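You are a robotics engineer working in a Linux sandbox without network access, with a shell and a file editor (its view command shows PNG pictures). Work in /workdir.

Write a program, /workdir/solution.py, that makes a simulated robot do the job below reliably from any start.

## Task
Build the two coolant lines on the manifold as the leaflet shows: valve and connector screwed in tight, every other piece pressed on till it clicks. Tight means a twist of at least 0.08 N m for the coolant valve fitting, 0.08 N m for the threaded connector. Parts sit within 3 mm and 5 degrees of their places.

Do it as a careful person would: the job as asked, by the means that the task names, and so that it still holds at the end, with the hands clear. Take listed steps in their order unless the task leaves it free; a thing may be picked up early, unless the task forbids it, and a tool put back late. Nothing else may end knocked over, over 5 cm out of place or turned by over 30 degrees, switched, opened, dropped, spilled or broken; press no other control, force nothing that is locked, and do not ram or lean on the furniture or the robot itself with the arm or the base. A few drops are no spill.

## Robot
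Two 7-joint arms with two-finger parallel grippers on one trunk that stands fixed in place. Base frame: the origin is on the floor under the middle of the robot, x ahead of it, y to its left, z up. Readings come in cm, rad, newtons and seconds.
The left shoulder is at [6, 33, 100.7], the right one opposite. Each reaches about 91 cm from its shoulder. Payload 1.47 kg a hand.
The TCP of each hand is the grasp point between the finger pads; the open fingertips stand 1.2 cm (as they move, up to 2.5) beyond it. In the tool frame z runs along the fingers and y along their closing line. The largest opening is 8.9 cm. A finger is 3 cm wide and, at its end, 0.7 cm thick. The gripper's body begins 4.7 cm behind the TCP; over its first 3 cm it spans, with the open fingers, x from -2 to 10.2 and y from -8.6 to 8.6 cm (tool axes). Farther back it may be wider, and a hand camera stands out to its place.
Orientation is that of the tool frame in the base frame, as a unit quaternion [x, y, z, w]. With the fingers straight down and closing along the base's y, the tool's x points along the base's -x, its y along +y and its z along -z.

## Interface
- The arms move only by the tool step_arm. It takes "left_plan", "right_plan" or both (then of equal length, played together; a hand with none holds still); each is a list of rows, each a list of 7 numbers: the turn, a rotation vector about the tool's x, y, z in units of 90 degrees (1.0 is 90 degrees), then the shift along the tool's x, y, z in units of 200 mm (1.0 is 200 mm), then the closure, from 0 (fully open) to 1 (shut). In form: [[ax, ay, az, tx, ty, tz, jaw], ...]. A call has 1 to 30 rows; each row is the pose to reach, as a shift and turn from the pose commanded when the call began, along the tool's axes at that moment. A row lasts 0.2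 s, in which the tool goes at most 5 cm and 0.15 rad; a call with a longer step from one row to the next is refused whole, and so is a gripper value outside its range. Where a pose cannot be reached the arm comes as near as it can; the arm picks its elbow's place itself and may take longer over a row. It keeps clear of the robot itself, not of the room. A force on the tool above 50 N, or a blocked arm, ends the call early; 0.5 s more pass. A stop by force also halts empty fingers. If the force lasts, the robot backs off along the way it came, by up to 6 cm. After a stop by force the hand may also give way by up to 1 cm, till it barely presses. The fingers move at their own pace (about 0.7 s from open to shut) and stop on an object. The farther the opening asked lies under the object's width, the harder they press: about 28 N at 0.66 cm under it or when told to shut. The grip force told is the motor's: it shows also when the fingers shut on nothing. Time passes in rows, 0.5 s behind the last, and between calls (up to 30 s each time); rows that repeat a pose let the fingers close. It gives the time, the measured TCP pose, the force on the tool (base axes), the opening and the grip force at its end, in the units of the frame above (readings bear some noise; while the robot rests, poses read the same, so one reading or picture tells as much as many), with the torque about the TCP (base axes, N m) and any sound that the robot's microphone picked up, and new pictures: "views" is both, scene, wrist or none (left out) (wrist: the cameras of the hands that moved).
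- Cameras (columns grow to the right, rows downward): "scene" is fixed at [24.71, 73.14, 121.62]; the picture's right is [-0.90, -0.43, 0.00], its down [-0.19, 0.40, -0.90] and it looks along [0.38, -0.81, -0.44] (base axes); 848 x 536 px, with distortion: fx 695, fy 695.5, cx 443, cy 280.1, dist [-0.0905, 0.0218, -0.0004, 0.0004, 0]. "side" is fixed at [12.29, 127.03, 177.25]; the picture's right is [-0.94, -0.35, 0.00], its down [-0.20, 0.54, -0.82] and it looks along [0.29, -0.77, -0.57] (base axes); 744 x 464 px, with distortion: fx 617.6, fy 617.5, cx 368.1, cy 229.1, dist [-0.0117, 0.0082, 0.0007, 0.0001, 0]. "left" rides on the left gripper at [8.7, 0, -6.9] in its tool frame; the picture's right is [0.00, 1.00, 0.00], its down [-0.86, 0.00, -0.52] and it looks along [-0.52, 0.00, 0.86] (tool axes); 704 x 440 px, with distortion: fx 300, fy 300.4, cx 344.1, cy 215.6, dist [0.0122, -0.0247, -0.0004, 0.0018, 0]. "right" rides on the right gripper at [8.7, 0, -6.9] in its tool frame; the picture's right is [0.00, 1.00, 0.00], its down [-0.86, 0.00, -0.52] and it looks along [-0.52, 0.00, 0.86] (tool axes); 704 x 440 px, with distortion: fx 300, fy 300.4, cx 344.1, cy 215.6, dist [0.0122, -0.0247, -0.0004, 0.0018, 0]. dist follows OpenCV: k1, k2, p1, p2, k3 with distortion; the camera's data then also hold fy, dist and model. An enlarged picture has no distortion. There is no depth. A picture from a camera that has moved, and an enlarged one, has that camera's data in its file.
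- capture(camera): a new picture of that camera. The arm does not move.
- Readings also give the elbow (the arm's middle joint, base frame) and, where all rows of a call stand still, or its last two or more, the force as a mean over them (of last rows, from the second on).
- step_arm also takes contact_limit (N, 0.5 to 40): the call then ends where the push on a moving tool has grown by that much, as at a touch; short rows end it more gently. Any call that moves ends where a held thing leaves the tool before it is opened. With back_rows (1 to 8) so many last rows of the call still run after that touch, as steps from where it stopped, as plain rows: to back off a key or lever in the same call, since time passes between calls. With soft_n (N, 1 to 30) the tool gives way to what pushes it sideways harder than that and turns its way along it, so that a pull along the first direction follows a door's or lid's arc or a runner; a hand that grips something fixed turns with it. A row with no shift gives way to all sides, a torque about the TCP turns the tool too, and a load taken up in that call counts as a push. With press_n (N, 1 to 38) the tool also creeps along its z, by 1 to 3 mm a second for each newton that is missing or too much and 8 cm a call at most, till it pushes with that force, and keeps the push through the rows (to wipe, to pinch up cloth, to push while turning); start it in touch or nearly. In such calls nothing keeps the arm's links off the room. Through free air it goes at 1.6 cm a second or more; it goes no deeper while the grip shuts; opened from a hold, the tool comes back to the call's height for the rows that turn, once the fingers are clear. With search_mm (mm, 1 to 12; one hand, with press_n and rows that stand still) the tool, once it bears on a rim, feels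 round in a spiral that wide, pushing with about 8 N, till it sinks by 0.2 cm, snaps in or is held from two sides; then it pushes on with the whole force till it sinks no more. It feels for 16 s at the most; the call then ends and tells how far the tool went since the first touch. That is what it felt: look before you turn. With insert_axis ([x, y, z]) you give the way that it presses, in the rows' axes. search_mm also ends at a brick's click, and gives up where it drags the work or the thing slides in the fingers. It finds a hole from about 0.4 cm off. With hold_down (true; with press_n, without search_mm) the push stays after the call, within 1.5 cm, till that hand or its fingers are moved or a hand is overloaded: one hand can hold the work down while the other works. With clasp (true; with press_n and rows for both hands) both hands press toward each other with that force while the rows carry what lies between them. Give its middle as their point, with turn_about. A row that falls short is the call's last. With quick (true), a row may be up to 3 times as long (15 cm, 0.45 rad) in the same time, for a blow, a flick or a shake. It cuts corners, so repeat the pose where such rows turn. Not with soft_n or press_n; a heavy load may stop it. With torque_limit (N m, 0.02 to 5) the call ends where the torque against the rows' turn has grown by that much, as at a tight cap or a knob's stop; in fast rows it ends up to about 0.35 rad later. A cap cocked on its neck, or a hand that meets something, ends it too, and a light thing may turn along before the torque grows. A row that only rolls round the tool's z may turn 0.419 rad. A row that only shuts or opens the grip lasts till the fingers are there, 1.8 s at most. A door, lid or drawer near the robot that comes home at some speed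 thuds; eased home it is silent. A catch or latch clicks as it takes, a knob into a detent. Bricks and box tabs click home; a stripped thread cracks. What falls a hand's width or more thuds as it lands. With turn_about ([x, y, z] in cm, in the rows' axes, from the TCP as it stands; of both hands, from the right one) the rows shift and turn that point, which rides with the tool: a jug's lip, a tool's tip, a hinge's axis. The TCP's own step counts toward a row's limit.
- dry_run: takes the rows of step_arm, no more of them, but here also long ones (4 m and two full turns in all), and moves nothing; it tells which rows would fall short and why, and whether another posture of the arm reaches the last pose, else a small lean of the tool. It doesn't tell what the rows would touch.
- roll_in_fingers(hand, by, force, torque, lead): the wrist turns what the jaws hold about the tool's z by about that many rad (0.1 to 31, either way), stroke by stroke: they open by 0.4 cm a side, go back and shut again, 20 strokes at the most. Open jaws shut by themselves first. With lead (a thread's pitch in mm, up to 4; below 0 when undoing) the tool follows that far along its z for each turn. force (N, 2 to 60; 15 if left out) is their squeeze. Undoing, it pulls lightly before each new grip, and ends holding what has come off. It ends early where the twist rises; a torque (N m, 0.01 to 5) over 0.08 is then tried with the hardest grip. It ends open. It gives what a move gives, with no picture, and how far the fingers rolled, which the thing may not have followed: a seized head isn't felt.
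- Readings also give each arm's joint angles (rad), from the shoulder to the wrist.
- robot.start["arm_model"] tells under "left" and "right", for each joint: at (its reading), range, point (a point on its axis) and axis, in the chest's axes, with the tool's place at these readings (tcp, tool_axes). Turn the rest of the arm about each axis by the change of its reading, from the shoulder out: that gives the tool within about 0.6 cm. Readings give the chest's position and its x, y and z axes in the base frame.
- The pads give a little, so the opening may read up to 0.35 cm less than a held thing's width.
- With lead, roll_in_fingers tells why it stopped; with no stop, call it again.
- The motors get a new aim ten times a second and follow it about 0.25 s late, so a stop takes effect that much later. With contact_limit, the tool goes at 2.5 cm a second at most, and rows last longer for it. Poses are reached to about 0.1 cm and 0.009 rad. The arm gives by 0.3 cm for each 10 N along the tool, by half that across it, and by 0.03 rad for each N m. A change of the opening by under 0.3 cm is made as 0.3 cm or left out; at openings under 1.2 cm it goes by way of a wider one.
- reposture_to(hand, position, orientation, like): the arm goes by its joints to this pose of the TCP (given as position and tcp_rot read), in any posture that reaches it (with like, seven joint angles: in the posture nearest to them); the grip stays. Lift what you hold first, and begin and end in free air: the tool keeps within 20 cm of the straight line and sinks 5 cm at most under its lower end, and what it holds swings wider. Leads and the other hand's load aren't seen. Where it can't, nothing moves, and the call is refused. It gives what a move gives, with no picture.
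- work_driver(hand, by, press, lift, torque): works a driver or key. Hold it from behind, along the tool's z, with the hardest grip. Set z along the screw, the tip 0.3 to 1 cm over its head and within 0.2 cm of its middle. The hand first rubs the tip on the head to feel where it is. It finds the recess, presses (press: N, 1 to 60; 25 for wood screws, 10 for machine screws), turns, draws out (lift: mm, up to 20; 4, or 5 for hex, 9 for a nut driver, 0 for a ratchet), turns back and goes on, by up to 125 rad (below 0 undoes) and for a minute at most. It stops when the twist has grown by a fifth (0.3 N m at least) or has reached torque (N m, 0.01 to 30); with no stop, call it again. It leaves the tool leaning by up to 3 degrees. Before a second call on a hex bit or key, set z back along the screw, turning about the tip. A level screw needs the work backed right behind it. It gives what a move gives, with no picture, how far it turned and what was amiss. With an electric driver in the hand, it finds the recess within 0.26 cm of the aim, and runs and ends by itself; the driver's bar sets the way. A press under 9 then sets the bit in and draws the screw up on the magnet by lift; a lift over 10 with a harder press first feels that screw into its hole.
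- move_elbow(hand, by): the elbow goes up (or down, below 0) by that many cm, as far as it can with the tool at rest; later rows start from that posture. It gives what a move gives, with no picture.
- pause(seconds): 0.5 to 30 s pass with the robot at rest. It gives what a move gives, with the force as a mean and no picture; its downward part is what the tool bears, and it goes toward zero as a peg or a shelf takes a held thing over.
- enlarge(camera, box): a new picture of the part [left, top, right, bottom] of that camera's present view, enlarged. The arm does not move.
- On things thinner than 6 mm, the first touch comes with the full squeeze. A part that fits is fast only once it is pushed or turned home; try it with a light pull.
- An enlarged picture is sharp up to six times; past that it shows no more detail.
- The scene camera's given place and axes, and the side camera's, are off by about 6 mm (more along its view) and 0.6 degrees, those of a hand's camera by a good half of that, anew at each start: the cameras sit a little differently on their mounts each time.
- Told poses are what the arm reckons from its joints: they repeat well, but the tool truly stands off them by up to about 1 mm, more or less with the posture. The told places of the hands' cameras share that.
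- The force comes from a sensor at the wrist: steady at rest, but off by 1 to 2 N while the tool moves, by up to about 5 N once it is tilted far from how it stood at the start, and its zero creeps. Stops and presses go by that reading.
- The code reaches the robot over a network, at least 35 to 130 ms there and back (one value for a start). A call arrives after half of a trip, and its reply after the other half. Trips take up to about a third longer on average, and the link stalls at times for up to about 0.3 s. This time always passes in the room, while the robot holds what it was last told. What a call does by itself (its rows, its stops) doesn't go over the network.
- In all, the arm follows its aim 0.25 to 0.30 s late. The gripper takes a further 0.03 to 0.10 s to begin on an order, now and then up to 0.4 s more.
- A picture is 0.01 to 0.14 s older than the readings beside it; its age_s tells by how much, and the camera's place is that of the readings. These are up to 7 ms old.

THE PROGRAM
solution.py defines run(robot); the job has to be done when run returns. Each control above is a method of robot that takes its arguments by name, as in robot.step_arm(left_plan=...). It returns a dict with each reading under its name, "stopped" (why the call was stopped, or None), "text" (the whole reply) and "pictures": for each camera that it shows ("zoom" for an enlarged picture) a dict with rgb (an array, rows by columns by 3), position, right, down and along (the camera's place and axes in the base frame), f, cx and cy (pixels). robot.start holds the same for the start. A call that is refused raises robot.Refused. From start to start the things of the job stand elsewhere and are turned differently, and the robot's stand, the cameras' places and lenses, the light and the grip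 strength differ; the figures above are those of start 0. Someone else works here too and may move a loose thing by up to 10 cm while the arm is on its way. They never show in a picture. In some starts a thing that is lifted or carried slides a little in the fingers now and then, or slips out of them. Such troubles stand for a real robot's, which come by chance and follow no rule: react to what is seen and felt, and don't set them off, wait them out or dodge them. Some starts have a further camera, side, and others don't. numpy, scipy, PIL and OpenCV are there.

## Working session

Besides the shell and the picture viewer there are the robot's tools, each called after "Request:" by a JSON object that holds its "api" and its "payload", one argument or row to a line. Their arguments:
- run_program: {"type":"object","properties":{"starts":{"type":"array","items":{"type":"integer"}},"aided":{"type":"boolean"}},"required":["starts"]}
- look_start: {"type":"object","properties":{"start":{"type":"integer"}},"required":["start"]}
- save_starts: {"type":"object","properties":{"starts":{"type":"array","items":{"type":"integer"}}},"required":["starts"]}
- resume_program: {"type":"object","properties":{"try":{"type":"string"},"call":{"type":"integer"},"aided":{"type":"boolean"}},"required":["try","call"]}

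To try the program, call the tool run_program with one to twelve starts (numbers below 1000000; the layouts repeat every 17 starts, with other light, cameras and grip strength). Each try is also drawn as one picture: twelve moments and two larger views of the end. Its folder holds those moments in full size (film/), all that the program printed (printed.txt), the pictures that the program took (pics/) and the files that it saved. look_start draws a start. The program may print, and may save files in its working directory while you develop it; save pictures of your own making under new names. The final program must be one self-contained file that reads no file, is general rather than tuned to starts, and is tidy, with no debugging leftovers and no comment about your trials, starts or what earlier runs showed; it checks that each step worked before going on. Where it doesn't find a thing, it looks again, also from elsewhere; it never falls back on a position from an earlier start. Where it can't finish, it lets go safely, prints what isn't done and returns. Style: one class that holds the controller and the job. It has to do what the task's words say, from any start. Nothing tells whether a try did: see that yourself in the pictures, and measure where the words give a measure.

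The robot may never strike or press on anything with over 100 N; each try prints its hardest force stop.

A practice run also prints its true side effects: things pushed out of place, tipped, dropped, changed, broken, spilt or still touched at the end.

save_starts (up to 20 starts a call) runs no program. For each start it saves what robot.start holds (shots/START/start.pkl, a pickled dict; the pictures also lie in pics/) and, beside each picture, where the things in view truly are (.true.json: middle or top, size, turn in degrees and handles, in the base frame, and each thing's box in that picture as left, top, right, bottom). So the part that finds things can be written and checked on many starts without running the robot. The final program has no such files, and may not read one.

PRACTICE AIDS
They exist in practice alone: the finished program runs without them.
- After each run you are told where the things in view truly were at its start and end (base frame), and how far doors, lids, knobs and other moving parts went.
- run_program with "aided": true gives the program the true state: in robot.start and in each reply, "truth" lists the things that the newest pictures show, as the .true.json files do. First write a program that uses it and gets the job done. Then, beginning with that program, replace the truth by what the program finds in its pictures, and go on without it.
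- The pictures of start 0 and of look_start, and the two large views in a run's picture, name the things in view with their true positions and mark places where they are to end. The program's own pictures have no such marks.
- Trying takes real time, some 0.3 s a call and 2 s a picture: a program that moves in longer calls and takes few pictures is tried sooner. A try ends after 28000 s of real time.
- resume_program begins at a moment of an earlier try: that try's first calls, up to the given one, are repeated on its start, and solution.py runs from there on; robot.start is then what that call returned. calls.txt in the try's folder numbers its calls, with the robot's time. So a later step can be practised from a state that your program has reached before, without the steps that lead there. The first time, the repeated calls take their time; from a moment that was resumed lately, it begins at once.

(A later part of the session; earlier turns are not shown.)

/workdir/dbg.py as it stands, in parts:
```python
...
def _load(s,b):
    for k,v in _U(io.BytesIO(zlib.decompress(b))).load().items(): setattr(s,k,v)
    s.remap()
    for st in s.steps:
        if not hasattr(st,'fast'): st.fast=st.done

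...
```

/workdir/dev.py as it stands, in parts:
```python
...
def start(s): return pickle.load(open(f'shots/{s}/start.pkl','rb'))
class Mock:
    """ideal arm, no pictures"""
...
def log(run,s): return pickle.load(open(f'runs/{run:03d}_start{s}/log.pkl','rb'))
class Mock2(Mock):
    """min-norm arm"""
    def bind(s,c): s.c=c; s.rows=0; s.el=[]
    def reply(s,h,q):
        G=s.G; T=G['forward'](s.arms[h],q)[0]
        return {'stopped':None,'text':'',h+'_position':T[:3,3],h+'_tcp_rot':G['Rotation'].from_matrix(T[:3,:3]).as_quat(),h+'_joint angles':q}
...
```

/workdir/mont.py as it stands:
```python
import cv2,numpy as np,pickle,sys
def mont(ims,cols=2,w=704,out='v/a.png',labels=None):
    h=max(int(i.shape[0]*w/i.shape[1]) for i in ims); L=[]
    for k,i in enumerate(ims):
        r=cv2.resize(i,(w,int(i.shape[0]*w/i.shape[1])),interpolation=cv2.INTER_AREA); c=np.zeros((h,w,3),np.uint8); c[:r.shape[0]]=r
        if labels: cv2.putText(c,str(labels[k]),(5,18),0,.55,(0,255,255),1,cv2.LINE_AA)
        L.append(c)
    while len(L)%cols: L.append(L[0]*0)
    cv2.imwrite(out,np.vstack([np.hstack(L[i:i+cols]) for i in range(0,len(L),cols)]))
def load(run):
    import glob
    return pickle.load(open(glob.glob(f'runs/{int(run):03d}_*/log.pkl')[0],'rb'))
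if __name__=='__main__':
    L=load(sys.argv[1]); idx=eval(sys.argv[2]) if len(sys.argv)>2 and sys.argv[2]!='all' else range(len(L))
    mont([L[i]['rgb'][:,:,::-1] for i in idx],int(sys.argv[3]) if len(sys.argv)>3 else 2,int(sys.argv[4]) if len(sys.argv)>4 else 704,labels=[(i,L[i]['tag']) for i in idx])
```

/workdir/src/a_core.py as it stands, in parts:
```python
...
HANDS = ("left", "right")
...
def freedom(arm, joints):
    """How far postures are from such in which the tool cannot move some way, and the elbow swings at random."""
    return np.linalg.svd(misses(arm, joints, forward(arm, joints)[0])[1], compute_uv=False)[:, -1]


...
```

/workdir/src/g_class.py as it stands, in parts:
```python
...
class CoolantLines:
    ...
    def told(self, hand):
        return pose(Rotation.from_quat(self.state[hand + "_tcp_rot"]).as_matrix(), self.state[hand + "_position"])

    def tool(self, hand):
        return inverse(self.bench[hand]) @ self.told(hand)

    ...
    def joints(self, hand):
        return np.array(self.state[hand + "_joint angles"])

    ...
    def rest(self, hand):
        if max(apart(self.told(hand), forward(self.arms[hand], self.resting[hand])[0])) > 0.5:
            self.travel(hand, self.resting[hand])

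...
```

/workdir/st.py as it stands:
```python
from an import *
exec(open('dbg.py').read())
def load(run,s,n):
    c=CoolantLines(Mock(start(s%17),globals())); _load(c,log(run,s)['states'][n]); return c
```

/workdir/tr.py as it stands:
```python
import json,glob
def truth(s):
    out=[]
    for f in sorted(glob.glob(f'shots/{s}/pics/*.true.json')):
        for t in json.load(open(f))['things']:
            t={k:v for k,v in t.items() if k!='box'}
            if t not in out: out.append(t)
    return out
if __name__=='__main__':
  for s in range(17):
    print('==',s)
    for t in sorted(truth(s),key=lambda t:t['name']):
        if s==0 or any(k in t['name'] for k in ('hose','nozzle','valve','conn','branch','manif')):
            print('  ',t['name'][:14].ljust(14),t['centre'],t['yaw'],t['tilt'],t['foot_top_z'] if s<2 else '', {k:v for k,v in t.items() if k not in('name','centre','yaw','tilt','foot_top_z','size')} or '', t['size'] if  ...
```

```bash
cd /workdir && sed -n 500,1151p src/g_class.py
```

```text
    def others(self, part):
        return [other for other in self.loose if other is not part]

    def terrain_with(self, parts):
        return make_terrain(with_parts(self.ground, parts))

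    def remap(self):
        self.terrain = self.terrain_with(self.loose + self.built())

    def survey(self, distance=30.0):
        """Looks over the whole bench: finds the loose parts and maps all else."""
        stations = [((-3, beside, 0), (0, 0, -1)) for beside in (-29, 0, 29)]
        stations += [((7, beside, 0), (0, 0, -1)) for beside in (-16, 16)]
        stations += [((3, beside, 0), (0.6, 0.01 * beside, -1)) for beside in (-35, -11, 11, 33)]
        first = self.nearest_hand(self.tool(self.active)[:3, 3]) == "left"
        views, (height, width) = [], self.lens["left"]["rgb"].shape[:2]
        for target, sight in sorted(stations, key=lambda station: station[0][1], reverse=first):
            hand = self.nearest_hand(target)
            try:
                self.go_to_vantage(hand, self.vantages(hand, np.array(target, float), distance),
                                   lambda spot: 5 * angle_between(spot.sight, sight) + 1.5 * (1 + spot.turn[1, 1]))
            except Setback:
                continue
            views += [self.look(hand, (left * width, 0, (left + 0.57) * width, 0.68 * height)) for left in (0, 0.43)]
        if len(views) < 6:
            raise Setback("the bench cannot be looked over")
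        self.ends = np.sort([*self.ends, *bench_ends(views, pose())])[[0, -1]]
        front, back = free_depth(views)
        wanted = [step.shape for step in self.steps if not step.part]
        self.loose = find_parts(views, (BACK > front - 2) & (BACK < back + 1) & (BESIDE < 48), wanted, self.built())
        self.ground = map_ground(views, front, back, self.loose + self.built())
        self.remap()
        self.set_lane(1.0)

    def inspect(self, part, views):
        """Fits a loose part and its neighbours to near views."""
        everything = self.loose + self.built()
        for near in sorted(self.loose, key=lambda other: distance_between(other, part)):
            if distance_between(near, part) < 7:
                trial = Record(shape=near.shape, frame=near.frame)
                if refine(trial, views, [other for other in everything if other is not near]) > 0.42:
                    near.frame = trial.frame
                elif near is part:
                    raise Setback(f"the {part.shape.name} is not where it was")
        self.remap()

    # ------------------------------------------------------------ planning

    def approach(self, hand, tool, terrain, near=None):
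        """The posture for a tool pose that the arm can also come down to from over everything, or None."""
        found = self.posture(hand, tool, near, terrain)
        rise = max(5.5, 2.0 - headroom(terrain.passing, carry(tool, np.vstack(hand_points(3.0)))))
        raised = found and self.posture(hand, shifted(tool, rise * Z), found.joints, terrain)
        return found if raised and abs(raised.joints - found.joints)[5:].max() < 1.5 else None

    def best_pinch(self, part, others, hands, purpose, sequel):
        """The best way for one of the hands to take a part that also allows what is to follow, or None.

        The sequel gives the worth of what follows, or None, from a hand, the part's pose in it and the width.
        """
        terrain = self.terrain_with(others)
        options = pinches(part, terrain, purpose)
        for option in options:
            option.merit += self.whim()
        plans, settled, worth = [], set(), {}
        for option in sorted(options, key=lambda option: -option.merit):
            held, attitude = inverse(option.tool) @ part.frame, np.round(option.tool[:3, :3], 2).tobytes()
            for hand in hands if attitude not in settled else ():
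                key = hand, *np.round(8 * held[:3, 2]), *np.round(4 * held[:3, 3])
                if key not in worth:
                    worth[key] = sequel(hand, held, option.width)
                if worth[key] is not None:
                    settled.add(attitude)
                    found = self.approach(hand, option.tool, terrain)
                    if found:
                        value = option.merit + worth[key] - 0.4 * found.cost + 0.2 * (hand == self.active)
                        plans.append(Record(**vars(option), hand=hand, joints=found.joints, held=held, purpose=purpose,
                                            value=value))
            if len(plans) > 24:
                break
        return max(plans, key=lambda plan: plan.value, default=None)

    def best_tool(self, hand, tools, terrain, near=None):
        """Of tool poses with their merit, the best one that the arm reaches, or None."""
        plans = []
        outward = unit((tools[0][0][:3, 3] - self.shoulder(hand)) * [1, 1, 0]) if tools else None
        for tool, merit in sorted(tools, key=lambda entry: -entry[1] - entry[0][:3, 2] @ outward):
            found = self.approach(hand, tool, terrain, near) if len(plans) < 5 else None
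            if found:
                plans.append(Record(tool=tool, joints=found.joints, value=merit - 0.4 * found.cost))
        return max(plans, key=lambda plan: plan.value, default=None)

    def fitting_pinch(self, part, step, hands):
        """The best way to take a part from where it lies straight to its place, with the earlier steps done."""
        earlier = self.steps[:self.steps.index(step)]
        others = [other for other in self.others(part) if self.step_of(other) not in earlier]
        others += [before.part or before for before in earlier]
        terrain = self.terrain_with(others)

        def sequel(hand, held, width):
            plan = self.best_tool(hand, upright_tools(step, held, width, terrain, True), terrain)
            return plan and plan.value

        return self.best_pinch(part, others, hands, FITTING, sequel)

    def step_of(self, part):
        """The last step that may still need this part."""
        return [step for step in self.steps if step.shape is part.shape and not step.part][-1]

    def lies_ready(self, part):
        """Whether the fingers get a good hold of a part where it lies, in a way that fits its step."""
        plan = self.fitting_pinch(part, self.step_of(part), self.hands)
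        return plan is not None and plan.merit > 2.0

    def places_for(self, part, clear_of):
        """Free spots, each as a list of poses for a part: first where it would lie ready, then anywhere else."""
        heights = with_parts(self.ground, self.others(part) + self.built())
        here, around, spare = part.frame, spread(heights, 0.8), []
        spots = [spot for spot in free_spots(heights, part.shape)
                 if not clear_of or length(spot - middle_of(clear_of)) > 12]
        used = [spot for shape, spot in self.laid if shape is part.shape]
        for spot in sorted(spots[:8], key=lambda spot: sum(length(spot - old) < 2 for old in used)):
            ready, free = [], []
            for heading in np.radians([0, 180, 90, 270, 45, 135, 225, 315]):
                part.frame = laid_down(part.shape, spot, heading, pose(TOOL_DOWN.T) @ here)
                if headroom(around, carry(part.frame, part.shape.skin)) > -0.1 and max(apart(part.frame, here)) > 0.7:
                    (ready if self.lies_ready(part) else free).append((spot, heading))
            part.frame = here
            if free and length(spot - carry(here, part.shape.middle)) > 5:
                spare.append(free)
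            if ready:
                yield ready
        yield from spare

    def moving_pinch(self, part, places, hands, purpose):
        """The best way to take a part to one of these places."""
        others = self.others(part) + self.built()
        terrain = self.terrain_with(others)

        def sequel(hand, held, width):
            plan = self.best_tool(hand, laying_tools(part.shape, places, held, width, terrain, 1.2), terrain)
            return plan and plan.value

        return self.best_pinch(part, others, hands, purpose, sequel)

    def ease(self, part, others, purpose=MOVING):
        """The merit of the best way to pick a part up at all, among these others and what is built."""
        plan = self.best_pinch(part, others + self.built(), self.hands, purpose, lambda *_: 0.0)
        return plan.merit if plan else -np.inf

    # ------------------------------------------------------------ handling

    def plan_closely(self, part, planner):
        """Looks closely at a loose part and brings the hand above it, as the planner (given the hands) says."""
        plan = planner(self.hands)
        if plan is None:
            return None
        hand, middle = plan.hand, middle_of(part)
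        self.inspect(part, self.close_views(hand, middle, 7.0, 0.87, count=4 if part.shape is VALVE else 2))
        plan = planner([hand])
        if plan:
            self.hover(hand, plan.tool, plan.joints, 5.5)
            heights = with_parts(self.ground, self.others(part) + self.built())
            if coverage(part.shape, part.frame, self.look_at(hand, middle, 7.0), heights) < 0.7:
                raise Setback(f"the {part.shape.name} has been moved")
        return plan

    def take(self, part, planner):
        """Picks up a loose part as the planner says, and tells whether it found a way."""
        plan = self.plan_closely(part, planner)
        if plan is None:
            return False
        hand = plan.hand
        self.grip(hand, plan.opening)
        self.move_freely(hand, shifted(plan.tool, -2.2 * plan.down))
        touched = self.glide(hand, plan.tool, 0.25, contact_limit=3)
        miss = (self.tool(hand) - plan.tool)[:3, 3]
        if touched:
            self.glide(hand, shifted(self.tool(hand), -0.02 * plan.down))
        if -miss @ plan.down > max(0.2, plan.depth - 0.3):
            raise Setback(f"the fingers met something beside the {part.shape.name}")
        self.grip(hand, 0.0)
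        slack = WIDEST if plan.purpose == GATHERING else 0.8 * (part.shape is VALVE)
        if not max(0.5, plan.width - 0.5 - slack) < self.width(hand) < plan.width + 0.3 + slack:
            raise Setback(f"the fingers did not close on the {part.shape.name}")
        slid = (self.tool(hand) - plan.tool)[:3, 3] @ plan.tool[:3, :3] * [1, 0, 1]
        self.held = Record(hand=hand, part=part, pose=shifted(plan.held, -slid), width=self.width(hand))
        if part.shape is VALVE and plan.purpose == FITTING:
            self.held.pose[1, 3] = np.sign(self.held.pose[1, 1]) * (self.held.width / 2 - 1.08)
        self.loose.remove(part)
        self.remap()
        self.move_freely(hand, shifted(self.tool(hand), -1.5 * plan.down), 0.5)
        self.rise(hand, 3.5)
        self.check_hold()
        return True

    def check_hold(self):
        """Makes sure that the part is still in the fingers, and sees how it sits there."""
        hand, shape = self.held.hand, self.held.part.shape
        if abs(self.width(hand) - self.held.width) > 0.5:
            raise Setback(f"the {shape.name} slipped out of the fingers")
        tool = self.tool(hand)
        frame = tool @ self.held.pose
        view = self.look_at(hand, carry(frame, shape.middle), shape.radius + 1.2)
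        firm = np.diag([0.7, 0.7 if shape is VALVE else 3.0, 0.7, 2.5, 2.5, 2.5]) @ np.kron(np.eye(2), tool[:3, :3].T)
        alike = [other for other in self.loose + self.built() if other.shape.colour == shape.colour]
        for spreads in ((0.6, 0.4, 0.3, 0.2), (0.15, 0.1, 0.07, 0.07, 0.05)):
            frame = fit(shape, frame, evidence(shape, frame, [view], alike, 2 * spreads[0]), spreads, firm)
        if coverage(shape, frame, view) < 0.25:
            raise Setback(f"the {shape.name} is not seen in the fingers")
        ends = np.outer([0, shape.height], Z)
        if length(carry(frame, ends) - carry(tool @ self.held.pose, ends)).max() > 0.18:
            self.held.pose = inverse(tool) @ frame

    def release(self, opening):
        """Opens the fingers a little beyond a width, and tells where the part is left."""
        hand, part = self.held.hand, self.held.part
        part.frame, self.held = self.tool(hand) @ self.held.pose, None
        self.grip(hand, min(WIDEST, opening + 0.15 + 2 * PLAY))
        return part

    def lay_down(self, places):
        hand = self.held.hand
        tools = laying_tools(self.held.part.shape, places, self.held.pose, self.held.width, self.terrain, 2.5)
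        plan = self.best_tool(hand, tools, self.terrain, self.joints(hand))
        if plan is None:
            raise Setback(f"no place to lay the {self.held.part.shape.name} down")
        self.hover(hand, plan.tool, plan.joints, 4.0)
        self.move_freely(hand, shifted(plan.tool, 1.2 * Z))
        self.glide(hand, shifted(plan.tool, -0.1 * Z), 0.15, contact_limit=2.5)
        self.loose.append(self.release(self.width(hand)))
        self.remap()
        self.rise(hand, 4.0)

    def move_aside(self, part, clear_of=None, purpose=MOVING):
        """Moves a part to a better place, and tells whether the fingers could get at it."""
        if self.ease(part, self.others(part), purpose) > -np.inf:
            for places in self.places_for(part, clear_of):
                if self.take(part, lambda hands: self.moving_pinch(part, places, hands, purpose)):
                    self.laid.append((part.shape, places[0][0]))
                    self.lay_down(places)
                    return True
        return False

    def gather(self, part):
        """Fetches a part out of a corner with whatever hold there is, and looks how it has come to lie."""
        moved = self.move_aside(part, purpose=GATHERING)
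        if moved:
            self.survey()
        return moved

    def uncover(self, part):
        """Moves away a neighbour that hinders the fingers, and tells whether one could be moved."""
        alone = self.ease(part, [])
        eases = {other: self.ease(part, [other]) for other in self.others(part) if distance_between(other, part) < 12}
        return any(self.move_aside(other, part) for other in sorted(eases, key=eases.get) if eases[other] < alone - 0.1)

    def best_push(self, part, hands):
        """The best way for one of the hands to push a part to where it has more room, or None."""
        heights = with_parts(self.ground, self.others(part) + self.built())
        terrain, plans = make_terrain(heights), []

        def worth(placed):
            ease = max((pinch.merit for pinch in pinches(placed, terrain, MOVING)), default=0)
            return ease + room_around(placed, heights) + 0.05 * min(length(placed.frame[:2, 3]), 14)

        least = worth(part) + 0.3
        gains = [(shift, worth(placed) - least) for shift, placed in slides(part, heights)]
        for aside in (0, 0.6, 1.2, 1.8, 2.4):
            for (shift, gain), side in product(gains, {aside, -aside}):
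                tools = pushing_tools(part, shift, side, terrain, self.terrain) if gain > 0 else []
< truncated lines 273-345 >
...  step.part.frame[:3, 3], step.fast = foot[:3, 3], clicked
        self.remap()
        self.rise(hand, 2.0)

    def seat(self, step, goal):
        """Lowers the held part into its port or onto its ball, and tells whether it clicked.

        A nozzle rides high on its ball till it snaps on, so it is pressed as hard as the grip bears. The pads that
        hold the flat one rub on the bead below, and would pull the hose off if they were drawn back shut.
        """
        hand, clicks = self.held.hand, self.clicks

        def height():
            return (self.tool(hand) - goal)[2, 3] * (self.clicks == clicks)

        def press(force):
            if step.below and self.clicks == clicks:
                self.settle(hand, force, goal[2, 3] - 0.4)

        self.glide(hand, shifted(goal, -0.25 * Z), 0.1, contact_limit=4)
        if step.shape is not FLAT_NOZZLE:
            for _ in range(2):
                if step.below and height() > SEATED + 0.12:
                    press(SEATING_PUSH)
                    self.wiggle(hand)
            if height() > (0.7 if step.below else 0.22):
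                self.feel_in(hand, SEATING_PUSH, 4)
            press(SEATING_PUSH)
            if height() > (0.7 if step.below else 0.45):
                raise Setback(f"the {step.shape.name} did not find its place")
        if step.shape.swivels:
            press(GRIP_BEARS + PADS_RUB * (step.shape is FLAT_NOZZLE))
        self.relax(hand)
        return self.clicks > clicks

    def reach_down(self, frame, headings, opening, turn):
        """Brings a hand above a frame with its fingers along the frame's axis, in one of these headings.

        It has to be able to make a turn, given as a rotation vector, from there.
        """
        plans = []
        for hand, heading in product(self.hands, headings):
            tool = frame @ pose(rot_z(heading) @ TOOL_DOWN, fingertip(opening) * Z)
            found = [self.posture(hand, turned(tool, rot(share * turn), frame[:3, 3]), terrain=self.terrain)
                     for share in (0, 0.5, 1)]
            if all(found) and abs(found[0].joints - found[2].joints).max() < length(turn) + 0.8:
                plans.append((sum(f.cost for f in found) / 3 + 0.1 * length(found[0].joints - self.joints(hand))
                              - (hand == self.active), hand, tool, found[0].joints))
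        if not plans:
            raise Setback("no arm reaches the place from above")
        _, hand, tool, joints = min(plans, key=lambda plan: plan[0])
        self.use(hand)
        self.hover(hand, tool, joints, 3.0)
        self.grip(hand, opening)
        return hand, tool

    def pinch_top(self, step, turn, headings=None, crown=None):
        """Takes a part that stands in its place from above, so that it can be given a turn."""
        shape, axis = step.shape, step.part.frame[:3, 2]
        height, width = crown or shape.crown
        headings = headings or ((0, 180) if shape.wide else range(0, 360, 30))
        hand, tool = self.reach_down(shifted(step.part.frame, height * axis), np.radians(headings), width + 1.35, turn)
        self.move_freely(hand, shifted(tool, (shape.height - height + 0.25) * axis))
        self.move_freely(hand, tool, 0.3)
        self.grip(hand, 0.0)
        if abs(self.width(hand) - width) > 0.3:
            raise Setback(f"the fingers did not close on the {shape.name}")
        return hand, tool

    def turn_in_port(self, step, twist):
        """Lifts a fitting just off its thread, turns it and sets it down again."""
        hand, tool = self.pinch_top(step, twist * Z)
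        self.glide(hand, shifted(tool, 0.27 * Z), 0.1)
        self.twist(hand, twist)
        self.glide(hand, shifted(self.tool(hand), -0.5 * Z), 0.08, contact_limit=4)
        self.let_go_of_top(hand)
        step.part.frame = step.part.frame @ pose(rot_z(twist))

    def let_go_of_top(self, hand):
        self.relax(hand)
        self.grip(hand, self.width(hand) + 1.35)
        self.rise(hand, 2.0)

    def screw_in(self, step):
        """Starts a fitting's thread under a light push, and runs it in till a little of it is left."""
        hand, tool = self.pinch_top(step, -0.8 * Z)
        self.glide(hand, shifted(tool, -0.3 * Z), 0.1)
        self.twist(hand, -0.8)
        self.glide(hand, self.tool(hand))
        self.call("roll_in_fingers", hand=hand, by=THREAD_TURNS * 2 * np.pi - 1.3, force=15, torque=0.06,
                  lead=THREAD_PITCH_MM)
        self.aim[hand], step.part.frame[2, 3] = self.told(hand), step.frame[2, 3]
        self.let_go_of_top(hand)

    def tighten(self, step):
        """Turns a fitting on in small steps till it resists enough, and tells whether it did."""
        hand, twists = self.pinch_top(step, -1.9 * Z)[0], [0.0, 0.0]
        while len(twists) < 22 and np.mean(twists[-2:]) < TIGHT_NM:
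            self.twist(hand, -0.1 if max(twists[-2:]) < 0.05 else -0.04)
            twists.append(self.borne(hand)[5])
        tight = np.mean(twists[-2:]) >= TIGHT_NM
        if tight and step.shape is CONNECTOR:
            self.twist(hand, -TIGHTENING, swing=0.04)
        self.let_go_of_top(hand)
        return tight

    def turn_valve_on(self, step, angle):
        """Turns the tight valve further by its body, which bears more twist than its ball."""
        hand = self.pinch_top(step, -angle * Z, headings=(90, 270), crown=(2.4, 2.15))[0]
        self.twist(hand, -angle, swing=0.03)
        self.let_go_of_top(hand)
        step.part.frame = step.part.frame @ pose(rot_z(-angle))

    def press_on(self, step):
        """Takes a part on its ball from above, turns it as it is to stand and, unless it is fast, presses it home."""
        stands = step.part.frame
        turn = rot_vector(step.frame[:3, :3] @ stands[:3, :3].T)
        hand = self.pinch_top(step, turn)[0]
        spring = step.fast * step.shape.swivels * (0.015 * unit(turn * [1, 1, 0]) + 0.1 * turn * [1, 1, 0])
        self.lead(hand, turned(self.tool(hand), rot(spring) @ rot(turn), carry(stands, JOINT)))
        step.fast = step.fast or self.push(hand, HARDEST_PUSH)
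        self.let_go_of_top(hand)
        step.part.frame = step.frame

    def measure(self, step, steepness):
        """Looks at a step's place, notes how its part stands there and tells how far that is from finished, or None."""
        shape, middle = step.shape, carry(step.frame, step.shape.middle)
        facing = step.part.frame[:3, 1] if shape is VALVE else None
        views = self.close_views(self.nearest_hand(middle), middle, shape.radius + 2.5, steepness, facing)
        others, starts = [part for part in self.built() + self.loose if part is not step.part], [step.part.frame]
        if shape.swivels:
            starts += [step.frame @ turned(pose(rot_z(twist)), rot(0.35 * lean), JOINT) for lean in (X, -X, Y, -Y)
                       for twist in np.radians([0, 60, 120] if shape.wide else [0])]
        trials = [Record(shape=shape, frame=frame) for frame in starts]
        scores = [refine(trial, views, others, 0.4) for trial in trials]
        seen = inverse(step.frame) @ trials[int(np.argmax(scores))].frame
        offset, tilt = carry(seen, JOINT) - JOINT, angle_between(seen[:3, 2], Z)
        lean = rot(tilt * unit(np.cross(Z, seen[:3, 2])))
        twist = yaw_of(lean.T @ seen[:3, :3])
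        if shape is not VALVE:
            twist = shape.wide * ((twist + np.pi / 2) % np.pi - np.pi / 2)
        highest, most_tilt = (1.0, 0.7) if shape.swivels else (0.75, 0.25)
        unseen = max(scores) < (0.15 if self.carried_by(step) else 0.3)
        if unseen or length(offset[:2]) > 0.4 or offset[2] > highest or tilt > most_tilt:
            return None
        stands = turned(pose(rot_z(twist)), lean if shape.swivels else np.eye(3), JOINT)
        step.part.frame = step.frame @ shifted(stands, max(offset[2], 0) * Z)
        self.remap()
        return Record(high=offset[2], twist=twist, askew=np.hypot(tilt, twist))

    def examine(self, step):
        found = self.measure(step, 0.55) or self.measure(step, 0.85)
        if found is None:
            self.forget(step)
            raise Setback(f"the {step.shape.name} does not stand in its place")
        return found

    def carried_by(self, step):
        return [above for above in self.steps if above.below is step and above.part]

    def forget(self, step):
        step.part, step.fast, step.done = None, False, False
        for above in self.carried_by(step):
            self.forget(above)

    def fasten(self, step):
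        """Screws a fitting tight. Its thread takes whole turns, so the valve's handle is first set as it is to end."""
        found = self.examine(step)
        if found.high > 0.25:
            for _ in range(5 if step.shape is VALVE else 0):
                if abs(found.twist - TIGHTENING) > 0.035:
                    self.turn_in_port(step, np.clip(TIGHTENING - found.twist, -2, 2))
                    found = self.examine(step)
            self.screw_in(step)
        step.fast = any(self.tighten(step) for _ in range(4))
        found = self.examine(step)
        for _ in range(2):
            if step.fast and 0.035 < found.twist < 0.5:
                self.turn_valve_on(step, found.twist)
                found = self.examine(step)
        return found

    def click_on(self, step):
        """Presses a part on till it clicks, and aims a nozzle till it stands as it should."""
        found = self.examine(step)
        for _ in range(5):
            if not step.fast or step.shape.swivels and found.askew > ASKEW:
                self.press_on(step)
                found = self.examine(step)
        return found

    def branch_twist(self, step):
        """How far the branch is turned, told from where its nozzles stand, as they hide its balls."""
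        middle = carry(step.frame, step.shape.height * Z)
        views = self.close_views(self.nearest_hand(middle), middle, 6.5, 0.7)
        nozzles = [Record(shape=above.shape, frame=above.frame) for above in self.carried_by(step)]
        others = [part for part in self.built() if part.shape is not ROUND_NOZZLE]
        if len(nozzles) < 2 or any(refine(a, views, others + [b], 0.4) < 0.4 for a, b in permutations(nozzles)):
            return 0.0
        span = carry(nozzles[1].frame, JOINT) - carry(nozzles[0].frame, JOINT)
        return np.arctan2(-span[0], span[1])

    def aim_branch(self, step):
        """Turns the branch on its ball by a nozzle's foot, till it stands as it should. It springs back a little."""
        nozzle, foot = self.carried_by(step)[0], step.frame[:3, 3]
        for _ in range(3):
            twist = self.branch_twist(step)
            if abs(twist) < BRANCH_ASKEW:
                return
            turn = -twist - np.copysign(BRANCH_SPRING, twist)
            nozzle.part.frame = turned(nozzle.frame, rot_z(twist), foot)
            hand = self.pinch_top(nozzle, turn * Z, headings=(0, 180), crown=(0.3, 2.0))[0]
            self.lead(hand, turned(self.tool(hand), rot_z(turn), foot))
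            self.let_go_of_top(hand)
            nozzle.part.frame = nozzle.frame

    def carry_out(self, step):
        self.step = step
        if step.part is None:
            self.fetch(step)
            self.set_on(step)
        if step.fast and step.shape is BRANCH and self.carried_by(step):
            self.aim_branch(step)
        elif self.carried_by(step):  # It is pressed home through the part that it carries.
            self.examine(step)
        else:
            found = self.click_on(step) if step.below else self.fasten(step)
            step.fast &= found.high < 0.25
            if not step.fast:
                raise Setback(f"the {step.shape.name} is not home")
            if step.shape.swivels and found.askew > MOST_ASKEW:
                raise Setback(f"the {step.shape.name} stands askew")
        step.done = True

    def work_up_to(self, step):
        """Carries out a step, after any earlier one that has come undone."""
        step.done = False
        for _ in range(len(self.steps) + 2):
            undone = [other for other in self.steps[:self.steps.index(step) + 1] if not other.done]
            if not undone:
                return
            self.carry_out(undone[0])
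        raise Setback("the line keeps coming apart")

    def clear_hand(self):
        """Lays down what is still held, and gets the hand clear of things."""
        hand = self.active
        if self.held and self.width(hand) > 0.5:
            self.glide(hand, self.above(hand, self.tool(hand), 1.0), contact_limit=15)
            spots = free_spots(with_parts(self.ground, self.loose + self.built()), self.held.part.shape)
            self.lay_down(list(product(spots[:4], np.radians(np.arange(0, 360, 45)))))
        self.held = None
        if self.opening[hand] == 0:
            self.grip(hand, self.width(hand) + 2 * PLAY)
        self.glide(hand, self.above(hand, self.tool(hand), 1.0), contact_limit=15)

    def recover(self):
        self.clear_hand()
        self.survey(30.0 - 3 * (self.setbacks % 3))

    def persist(self, action, remedy):
        """Does something, again after a remedy each time it does not work out, and tells whether it did."""
        for self.setbacks in range(ATTEMPTS):
            try:
                if self.setbacks:
                    remedy()
                action()
                return True
            except (Setback, ValueError, cv2.error) as setback:
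                print(f"Setback: {setback}.")
        return False

    def prepare(self):
        if self.ends is None:
            self.find_bench()
        for hand in sorted(HANDS, key=lambda hand: -length(self.shoulder(hand))):
            if hand not in self.hands and length(self.shoulder(hand)[:2]) < 78:
                self.calibrate_hand(hand)
        if not self.hands:
            raise Setback("no camera could be calibrated")
        self.set_lane(1.0)
        self.survey()

    def build(self):
        """Carries out the steps, and at the end goes once more over the parts that later work may have turned."""
        self.persist(self.lay_out, self.recover)
        movable = [step for step in self.steps if step.shape.swivels or step.shape is BRANCH]
        for step in [step for step in self.steps if not step.done] + movable:
            if not self.persist(lambda: self.work_up_to(step), self.recover):
                return

    def withdraw(self):
        if self.held or self.opening[self.active] == 0:
            self.clear_hand()
        for hand in HANDS:
            self.rest(hand)

    def run(self):
        if self.persist(self.prepare, lambda: self.active and self.clear_hand()):
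            self.build()
        if self.active:
            self.persist(self.withdraw, self.clear_hand)
        undone = [step.shape.name for step in self.steps if not step.done]
        print("Not done: " + ", ".join(undone) if undone else "Both coolant lines are built.")


def run(robot):
    CoolantLines(robot).run()
```

```bash
cd /workdir && sed -n 80,200p dbg.py; cat sim.py | head -70; cat an.py | head -40
```

```text
    _wrap(s,'examine',lambda r:{k:round(float(v),3) for k,v in vars(r).items()})
    for n in('fitting_pinch','moving_pinch'):
        def mk(f,n=n):
            def g(*a):
                r=f(*a)
                if s.tag[-1]!='lies_ready': s.LOG(f"  {n} {P(r)}")
                return r
            return g
        setattr(s,n,mk(getattr(s,n)))
    import builtins
    globals()['print']=lambda *a:(s.LOG('!! '+' '.join(map(str,a))),builtins.print(f'[{N[0]}]',*a))
    globals()['ATTEMPTS']=TRIES
    if STOP is not None:
        class Halt(BaseException): pass
        f=s.carry_out
        def co(step):
            if s.steps.index(step)>=STOP: raise Halt()
            f(step)
        s.carry_out=co
    try:
        if RESUME:
            import base64
            _load(s,base64.b64decode(RESUME[1])); N[0]=(globals().get("AT") or RESUME[0])+2
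            if EXP: EXP(s,robot)
            else: s.build(); s.withdraw()
        else: s.run()
    except BaseException as e:
        if type(e).__name__!='Halt': builtins.print(traceback.format_exc()[-900:])
    builtins.print('calls',N[0],'clock',round(s.state['clock']),'cpu',round(time.process_time()))
    open('trace.txt','w').write('\n'.join(lines)); pickle.dump(dict(pics=pics,snaps=snaps,states=s.STATES),open('log.pkl','wb'))
"""offline whole-job simulation: planning and routing only"""
import an
from st import *
import traceback
RUNS={**{s:43 for s in(0,1,3,5,6,7,9)},**{s:44 for s in(8,10,11,12,13,14,15,16)},2:39,4:37}
def survey_views(s):
    P=log(RUNS[s],s)['pics']; i=[p['tag'] for p in P].index('survey'); out=[]
    while i<len(P) and P[i]['tag']=='survey': out.append(V(P[i])); i+=1
    return out
def resurvey(s):
    views=survey_views(s); front,back=free_depth(views)
    loose=find_parts(views,(BACK>front-2)&(BACK<back+1)&(BESIDE<48),ALLS,[])
    pickle.dump((map_ground(views,front,back,loose),[(p.shape.name,p.frame) for p in loose],bench_ends(views,pose())),open(f'/tmp/sv{s}.pkl','wb'))
    return s,len(loose),bench_ends(views,pose()),round(front,1)
def surveyed(s):
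    L=log(RUNS[s],s); tr=open(f'runs/{RUNS[s]:03d}_start{s}/trace.txt').read().splitlines()
    n=[int(l[1:l.index(']')]) for l in tr if '> survey' in l][0]
    c=CoolantLines(Mock(start(s),globals()))
    for k,v in _U(io.BytesIO(zlib.decompress(L['states'][n]))).load().items(): setattr(c,k,v)
    g,loose,bench,lane,hands=L['snaps'][0]
    g,loose,ends=pickle.load(open(f'/tmp/sv{s}.pkl','rb')); c.ends=np.sort([*c.ends,*ends])[[0,-1]]
    c.ground,c.loose,c.bench,c.hands=g,parts_of(loose),bench,hands
    c.steps=leaflet_steps()
    if not hasattr(c,'resting') or c.resting is None: c.resting=dict.fromkeys(HANDS)
    c.remap(); c.set_lane(1.0)
    return c
from st import _U
def simulate(s,verbose=False,mod=None,c=None):
    c=c or surveyed(s); c.robot=M=Mock2(start(s),globals()); M.bind(c); out=[]; ymin=[0.0]; worst=[9.0]
    if mod: mod(c)
    step_arm=M.step_arm
    def sa(**k):
        r=step_arm(**k); h='left' if 'left_plan' in k else 'right'
        ymin[0]=min(ymin[0],c.arm_places(h,r[h+'_joint angles'])[1][:,1].min()); return r
    M.step_arm=sa; car=[]; FREE=[]
    ga=c.go_along
    def go_along(h,way):
        FREE.append(freedom(c.arms[h],way).min())
        if c.held: car.extend(carry(c.arm_places(h,way)[0]@c.held.pose,c.held.part.shape.middle))
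        return ga(h,way)
    c.go_along=go_along
    M.roll_in_fingers=lambda **k:{'stopped':None,'text':''}
    c.look_at=lambda *a:None; c.inspect=lambda *a:None; c.check_hold=lambda:None; an.coverage=lambda *a:1.0
    want=[2.0]
    def grip(h,o):
        c.opening[h]=o; c.state[h+'_gripper_width']=o if o>0 else want[0]
    c.grip=grip
    bp=c.best_pinch
    def best_pinch(*a):
        p=bp(*a)
        if p: want[0]=p.width
        return p
    c.best_pinch=best_pinch
    pt=c.pinch_top
    def pinch_top(step,turn,headings=None,crown=None):
        want[0]=(crown or step.shape.crown)[1]; return pt(step,turn,headings,crown)
    c.pinch_top=pinch_top
    c.push=lambda h,f:True
    c.relax=lambda h:None
    c.settle=lambda *a:None
    c.wiggle=lambda h:None
    gl=c.glide
    def glide(h,goal,stride=1.5,swing=0.12,**o):
        if o.get('contact_limit')==3 and not c.held and c.opening[h]>0:
            low=headroom(c.ground,carry(goal,hand_points(round(c.opening[h],1))[0]))
            if low<0: gl(h,shifted(goal,-low*Z),stride,swing); return 'touch'
        return gl(h,goal,stride,swing,**o)
    c.glide=glide
    def tighten(step):
        h=c.pinch_top(step,-1.9*Z)[0]; c.twist(h,-1.7); c.let_go_of_top(h)
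from dev import *
exec(src('src/[a-f]*.py')); exec(src('src/g*.py'))
ALLS=[VALVE,CONNECTOR,SHORT_HOSE,LONG_HOSE,BRANCH,ROUND_NOZZLE,ROUND_NOZZLE,FLAT_NOZZLE]; SH={s.name:s for s in ALLS}
def V(p):
    q=dict(p); q['rgb']=cv2.imdecode(p['rgb'],1)[:,:,::-1]; v=make_view(q,p['white'],p['mount'],p['w'],p['bench']); v.p=p; return v
def parts_of(L): return [Record(shape=SH[n],frame=f) for n,f in L]
def hshow(H):
    im=cv2.applyColorMap((np.sqrt(np.clip(H,0,12)/12)*255).astype(np.uint8),cv2.COLORMAP_TURBO); im[H<0]=0
    return im[70:280][::-1,::-1]
def draw(v,parts=None):
    im=np.clip(v.rgb*1.6,0,255).astype(np.uint8)[:,:,::-1].copy()
    if parts is None:
        parts=parts_of(v.p['parts'])
        if v.p['held']: parts.append(Record(shape=SH[v.p['held'][0]],frame=v.p['tool']@v.p['held'][1]))
    for p in parts:
        for cc in cv2.findContours(covered(v,[p]),cv2.RETR_LIST,1)[0]: cv2.polylines(im,[cc],True,(255,255,255),1)
    return im
def show(run,s,idx,cols=3,w=500):
    P=log(run,s)['pics']; mont([draw(V(P[i])) for i in idx],cols,w,labels=[f"{i} c{P[i]['n']} {P[i]['tag'][-28:]}" for i in idx])
def listing(run,s):
    print(' '.join(f"{i}:c{p['n']}:{p['tag'].split('/')[-1][:6]}" for i,p in enumerate(log(run,s)['pics']) if p['tag'] not in('survey','calibrate_hand')))
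if __name__=='__main__':
    a=sys.argv
    if len(a)==3: listing(int(a[1]),int(a[2]))
    else: show(int(a[1]),int(a[2]),eval(a[3]),*map(int,a[4:]))
```

```bash
cd /workdir && cat > w8.py <<'E'
from st import *
from st import _load
import sys
np.set_printoptions(precision=2,suppress=True,linewidth=200)
for run,s,k in eval(sys.argv[1]):
    L=log(run,s)
    c=CoolantLines(Mock(start(s%17),globals())); _load(c,L['states'][k]); h=c.active
    c.robot=M=Mock2(start(s%17),globals()); M.bind(c); c.grip=lambda *a:None
    for hh in HANDS: c.state.update(M.reply(hh,c.joints(hh))); c.aim[hh]=c.told(hh)
    print('==',run,s,k,h,'held',c.held and c.held.part.shape.name,'q',c.joints(h),'rest',c.resting[h],'p',c.tool(h)[:3,3])
    wt=c.way_to; ga=c.go_along
    def way_to(hand,j,tried):
        w,g=wt(hand,j,tried); print('  way n',len(w),'direct' if g is j else 'via',g,'end',w[-1]); return w,g
    def go_along(hand,w):
        r=ga(hand,w); print('    go',r,c.joints(hand),'free',freedom(c.arms[hand],w).min().round(3)); return r
    c.way_to=way_to; c.go_along=go_along
    try: c.rest(h)
    except Setback as e: print('  !!',e)
E
export OMP_NUM_THREADS=1 OPENBLAS_NUM_THREADS=1; python w8.py '[(60,27,428),(60,31,202),(59,10,574),(59,18,194)]'; grep -n "class Mock2" -A45 dev.py
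```

```text
== 60 27 428 left held valve q [ 0.46  1.05  0.01  0.93  0.15  1.07 -1.02] rest [-0.32 -0.38  0.09  2.18  0.03  1.34  1.25] p [ 2.64 -7.24  8.87]
  way n 48 direct [-0.32 -0.38  0.09  2.18  0.03  1.34  1.25] end [ 0.08 -0.39 -0.25  2.17 -0.09  1.35  1.37]
    go False [ 0.48  1.18 -0.17  0.65  0.3   1.48  0.48] free 0.106
  way n 36 direct [-0.32 -0.38  0.09  2.18  0.03  1.34  1.25] end [-0.02 -0.38 -0.16  2.18 -0.06  1.34  1.34]
    go False [ 0.47  1.18 -0.2   0.65  0.33  1.55  0.95] free 0.105
  way n 34 direct [-0.32 -0.38  0.09  2.18  0.03  1.34  1.25] end [-0.06 -0.38 -0.13  2.18 -0.05  1.34  1.33]
    go False [ 0.44  1.18 -0.19  0.65  0.35  1.51  1.03] free 0.105
  way n 34 direct [-0.32 -0.38  0.09  2.18  0.03  1.34  1.25] end [-0.07 -0.38 -0.12  2.18 -0.05  1.34  1.33]
    go False [ 0.44  1.18 -0.18  0.65  0.35  1.51  1.1 ] free 0.105
  way n 34 direct [-0.32 -0.38  0.09  2.18  0.03  1.34  1.25] end [-0.07 -0.38 -0.12  2.18 -0.05  1.34  1.32]
    go False [ 0.43  1.18 -0.17  0.65  0.35  1.52  1.15] free 0.105
  way n 34 direct [-0.32 -0.38  0.09  2.18  0.03  1.34  1.25] end [-0.08 -0.38 -0.12  2.18 -0.04  1.34  1.32]
    go False [ 0.42  1.18 -0.16  0.65  0.34  1.52  1.19] free 0.105
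  way n 34 direct [-0.32 -0.38  0.09  2.18  0.03  1.34  1.25] end [-0.08 -0.38 -0.12  2.18 -0.04  1.34  1.32]
    go False [ 0.42  1.18 -0.15  0.65  0.33  1.52  1.21] free 0.105
  !! the arm does not take the posture
== 60 31 202 right held flat nozzle q [ 0.27  0.95 -0.06  1.23  0.05  0.62  0.02] rest [ 0.02 -0.4   0.1   2.19  0.04  1.34  1.6 ] p [ 12.02 -21.54   7.84]
  way n 40 direct [ 0.02 -0.4   0.1   2.19  0.04  1.34  1.6 ] end [ 0.17 -0.39 -0.03  2.19 -0.01  1.34  1.65]
    go False [ 0.25  1.16 -0.21  0.73  0.27  1.78  1.35] free 0.106
  way n 30 direct [ 0.02 -0.4   0.1   2.19  0.04  1.34  1.6 ] end [ 0.05 -0.39  0.07  2.19  0.03  1.34  1.61]
    go False [ 0.21  1.19 -0.2   0.65  0.3   1.71  1.44] free 0.107
  way n 29 direct [ 0.02 -0.4   0.1   2.19  0.04  1.34  1.6 ] end [ 0.04 -0.39  0.08  2.19  0.03  1.34  1.61]
    go False [ 0.2   1.19 -0.19  0.65  0.31  1.71  1.51] free 0.107
  way n 29 direct [ 0.02 -0.4   0.1   2.19  0.04  1.34  1.6 ] end [ 0.03 -0.39  0.09  2.19  0.03  1.34  1.6 ]
    go False [ 0.19  1.19 -0.18  0.65  0.31  1.71  1.56] free 0.107
  way n 29 direct [ 0.02 -0.4   0.1   2.19  0.04  1.34  1.6 ] end [ 0.03 -0.39  0.09  2.19  0.04  1.34  1.6 ]
    go False [ 0.19  1.19 -0.17  0.65  0.3   1.71  1.58] free 0.107
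  way n 29 direct [ 0.02 -0.4   0.1   2.19  0.04  1.34  1.6 ] end [ 0.03 -0.39  0.09  2.19  0.04  1.34  1.6 ]
    go False [ 0.19  1.19 -0.16  0.65  0.29  1.71  1.6 ] free 0.107
  way n 29 direct [ 0.02 -0.4   0.1   2.19  0.04  1.34  1.6 ] end [ 0.03 -0.39  0.09  2.19  0.04  1.34  1.6 ]
    go False [ 0.19  1.19 -0.16  0.65  0.28  1.7   1.6 ] free 0.107
  !! the arm does not take the posture
== 59 10 574 left held valve q [ 0.48  1.06 -0.04  0.92  0.2   1.07 -1.04] rest [-0.32 -0.38  0.09  2.18  0.03  1.34  1.25] p [ 2.8  -7.29  8.83]
  way n 48 direct [-0.32 -0.38  0.09  2.18  0.03  1.34  1.25] end [ 0.07 -0.39 -0.24  2.18 -0.09  1.34  1.37]
    go False [ 0.49  1.18 -0.21  0.65  0.33  1.47  0.47] free 0.106
  way n 36 direct [-0.32 -0.38  0.09  2.18  0.03  1.34  1.25] end [-0.02 -0.38 -0.16  2.18 -0.06  1.34  1.34]
    go False [ 0.48  1.18 -0.23  0.65  0.35  1.55  0.95] free 0.105
  way n 34 direct [-0.32 -0.38  0.09  2.18  0.03  1.34  1.25] end [-0.06 -0.38 -0.13  2.18 -0.05  1.34  1.33]
    go False [ 0.45  1.18 -0.21  0.65  0.38  1.51  1.01] free 0.105
  way n 34 direct [-0.32 -0.38  0.09  2.18  0.03  1.34  1.25] end [-0.07 -0.38 -0.12  2.18 -0.05  1.34  1.33]
    go False [ 0.44  1.18 -0.19  0.65  0.38  1.51  1.09] free 0.105
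  way n 34 direct [-0.32 -0.38  0.09  2.18  0.03  1.34  1.25] end [-0.08 -0.38 -0.12  2.18 -0.04  1.34  1.32]
    go False [ 0.43  1.18 -0.18  0.65  0.37  1.52  1.14] free 0.105
  way n 34 direct [-0.32 -0.38  0.09  2.18  0.03  1.34  1.25] end [-0.08 -0.38 -0.12  2.18 -0.04  1.34  1.32]
    go False [ 0.42  1.18 -0.17  0.65  0.36  1.52  1.18] free 0.105
  way n 34 direct [-0.32 -0.38  0.09  2.18  0.03  1.34  1.25] end [-0.08 -0.38 -0.11  2.18 -0.04  1.34  1.32]
    go False [ 0.42  1.18 -0.16  0.65  0.35  1.52  1.21] free 0.105
  !! the arm does not take the posture
== 59 18 194 left held flat nozzle q [-0.25  0.76  0.55  1.73  0.51  0.82 -1.95] rest [-0.32 -0.38  0.09  2.18  0.03  1.34  1.25] p [-6.27  3.79  7.88]
  way n 53 direct [-0.32 -0.38  0.09  2.18  0.03  1.34  1.25] end [-0.08 -0.38 -0.12  2.18 -0.04  1.34  1.32]
    go False [ 0.22  1.2  -0.02  0.65  0.33  1.72  0.32] free 0.107
  way n 37 direct [-0.32 -0.38  0.09  2.18  0.03  1.34  1.25] end [-0.1  -0.38 -0.1   2.18 -0.04  1.34  1.32]
    go False [ 0.26  1.15 -0.08  0.65  0.31  1.66  0.73] free 0.106
  way n 32 direct [-0.32 -0.38  0.09  2.18  0.03  1.34  1.25] end [-0.11 -0.38 -0.09  2.18 -0.03  1.34  1.31]
    go False [ 0.28  1.15 -0.11  0.65  0.31  1.66  0.93] free 0.106
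  way n 31 direct [-0.32 -0.38  0.09  2.18  0.03  1.34  1.25] end [-0.12 -0.38 -0.08  2.18 -0.03  1.34  1.31]
    go False [ 0.31  1.15 -0.15  0.65  0.28  1.7   1.12] free 0.106
  way n 31 direct [-0.32 -0.38  0.09  2.18  0.03  1.34  1.25] end [-0.13 -0.38 -0.08  2.18 -0.03  1.34  1.31]
    go False [ 0.3   1.15 -0.16  0.65  0.26  1.73  1.19] free 0.106
  way n 30 direct [-0.32 -0.38  0.09  2.18  0.03  1.34  1.25] end [-0.14 -0.38 -0.07  2.18 -0.03  1.34  1.3 ]
    go False [ 0.28  1.15 -0.16  0.65  0.25  1.75  1.21] free 0.106
  way n 30 direct [-0.32 -0.38  0.09  2.18  0.03  1.34  1.25] end [-0.15 -0.38 -0.06  2.18 -0.02  1.34  1.3 ]
    go False [ 0.25  1.15 -0.15  0.65  0.25  1.76  1.21] free 0.107
  !! the arm does not take the posture
16:class Mock2(Mock):
17-    """min-norm arm"""
18-    def bind(s,c): s.c=c; s.rows=0; s.el=[]
19-    def reply(s,h,q):
20-        G=s.G; T=G['forward'](s.arms[h],q)[0]
21-        return {'stopped':None,'text':'',h+'_position':T[:3,3],h+'_tcp_rot':G['Rotation'].from_matrix(T[:3,:3]).as_quat(),h+'_joint angles':q}
22-    def step_arm(s,**k):
23-        G=s.G; h='left' if 'left_plan' in k else 'right'; R=np.array(k[h+'_plan']); s.rows+=len(R); s.n+=1
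24-        T=s.c.aim[h]@G['pose'](G['rot'](R[:,:3]*np.pi/2),R[:,3:6]*20); A=np.concatenate([s.c.aim[h][None],T]); d,a=G['apart'](A[:-1],A[1:]); assert d.max()<5 and a.max()<0.15 and len(R)<=30,(d.max(),a.max())
25-        return s.reply(h,_follow(G,s.arms[h],s.c.joints(h),np.concatenate([T,T[-1:]]))[-1])
26-    def move_elbow(s,hand,by):
27-        G=s.G; arm=s.arms[hand]; q=s.c.joints(hand); T=G['forward'](arm,q)[0]; z=lambda q:G['forward'](arm,q)[1][...,0,2]; goal=z(q)+by; s.el.append(round(by,1))
28-        for _ in range(100):
29-            g=(z(q+1e-4*np.eye(7))-z(q)); n=_follow(G,arm,q+0.05*np.sign(by)*g/np.linalg.norm(g),[T])[-1]-q
30-            p=_follow(G,arm,q+0.03*n/np.linalg.norm(n),[T])[-1]
31-            if (z(p)-z(q))*by<=0 or (goal-z(q))*by<=0: break
32-            q=p
33-        return s.reply(hand,q)
34-def _follow(G,arm,q,T):
35-    for t in T: q=G['steer'](arm,q[None],t[None],4)[0]
36-    return [q]
```

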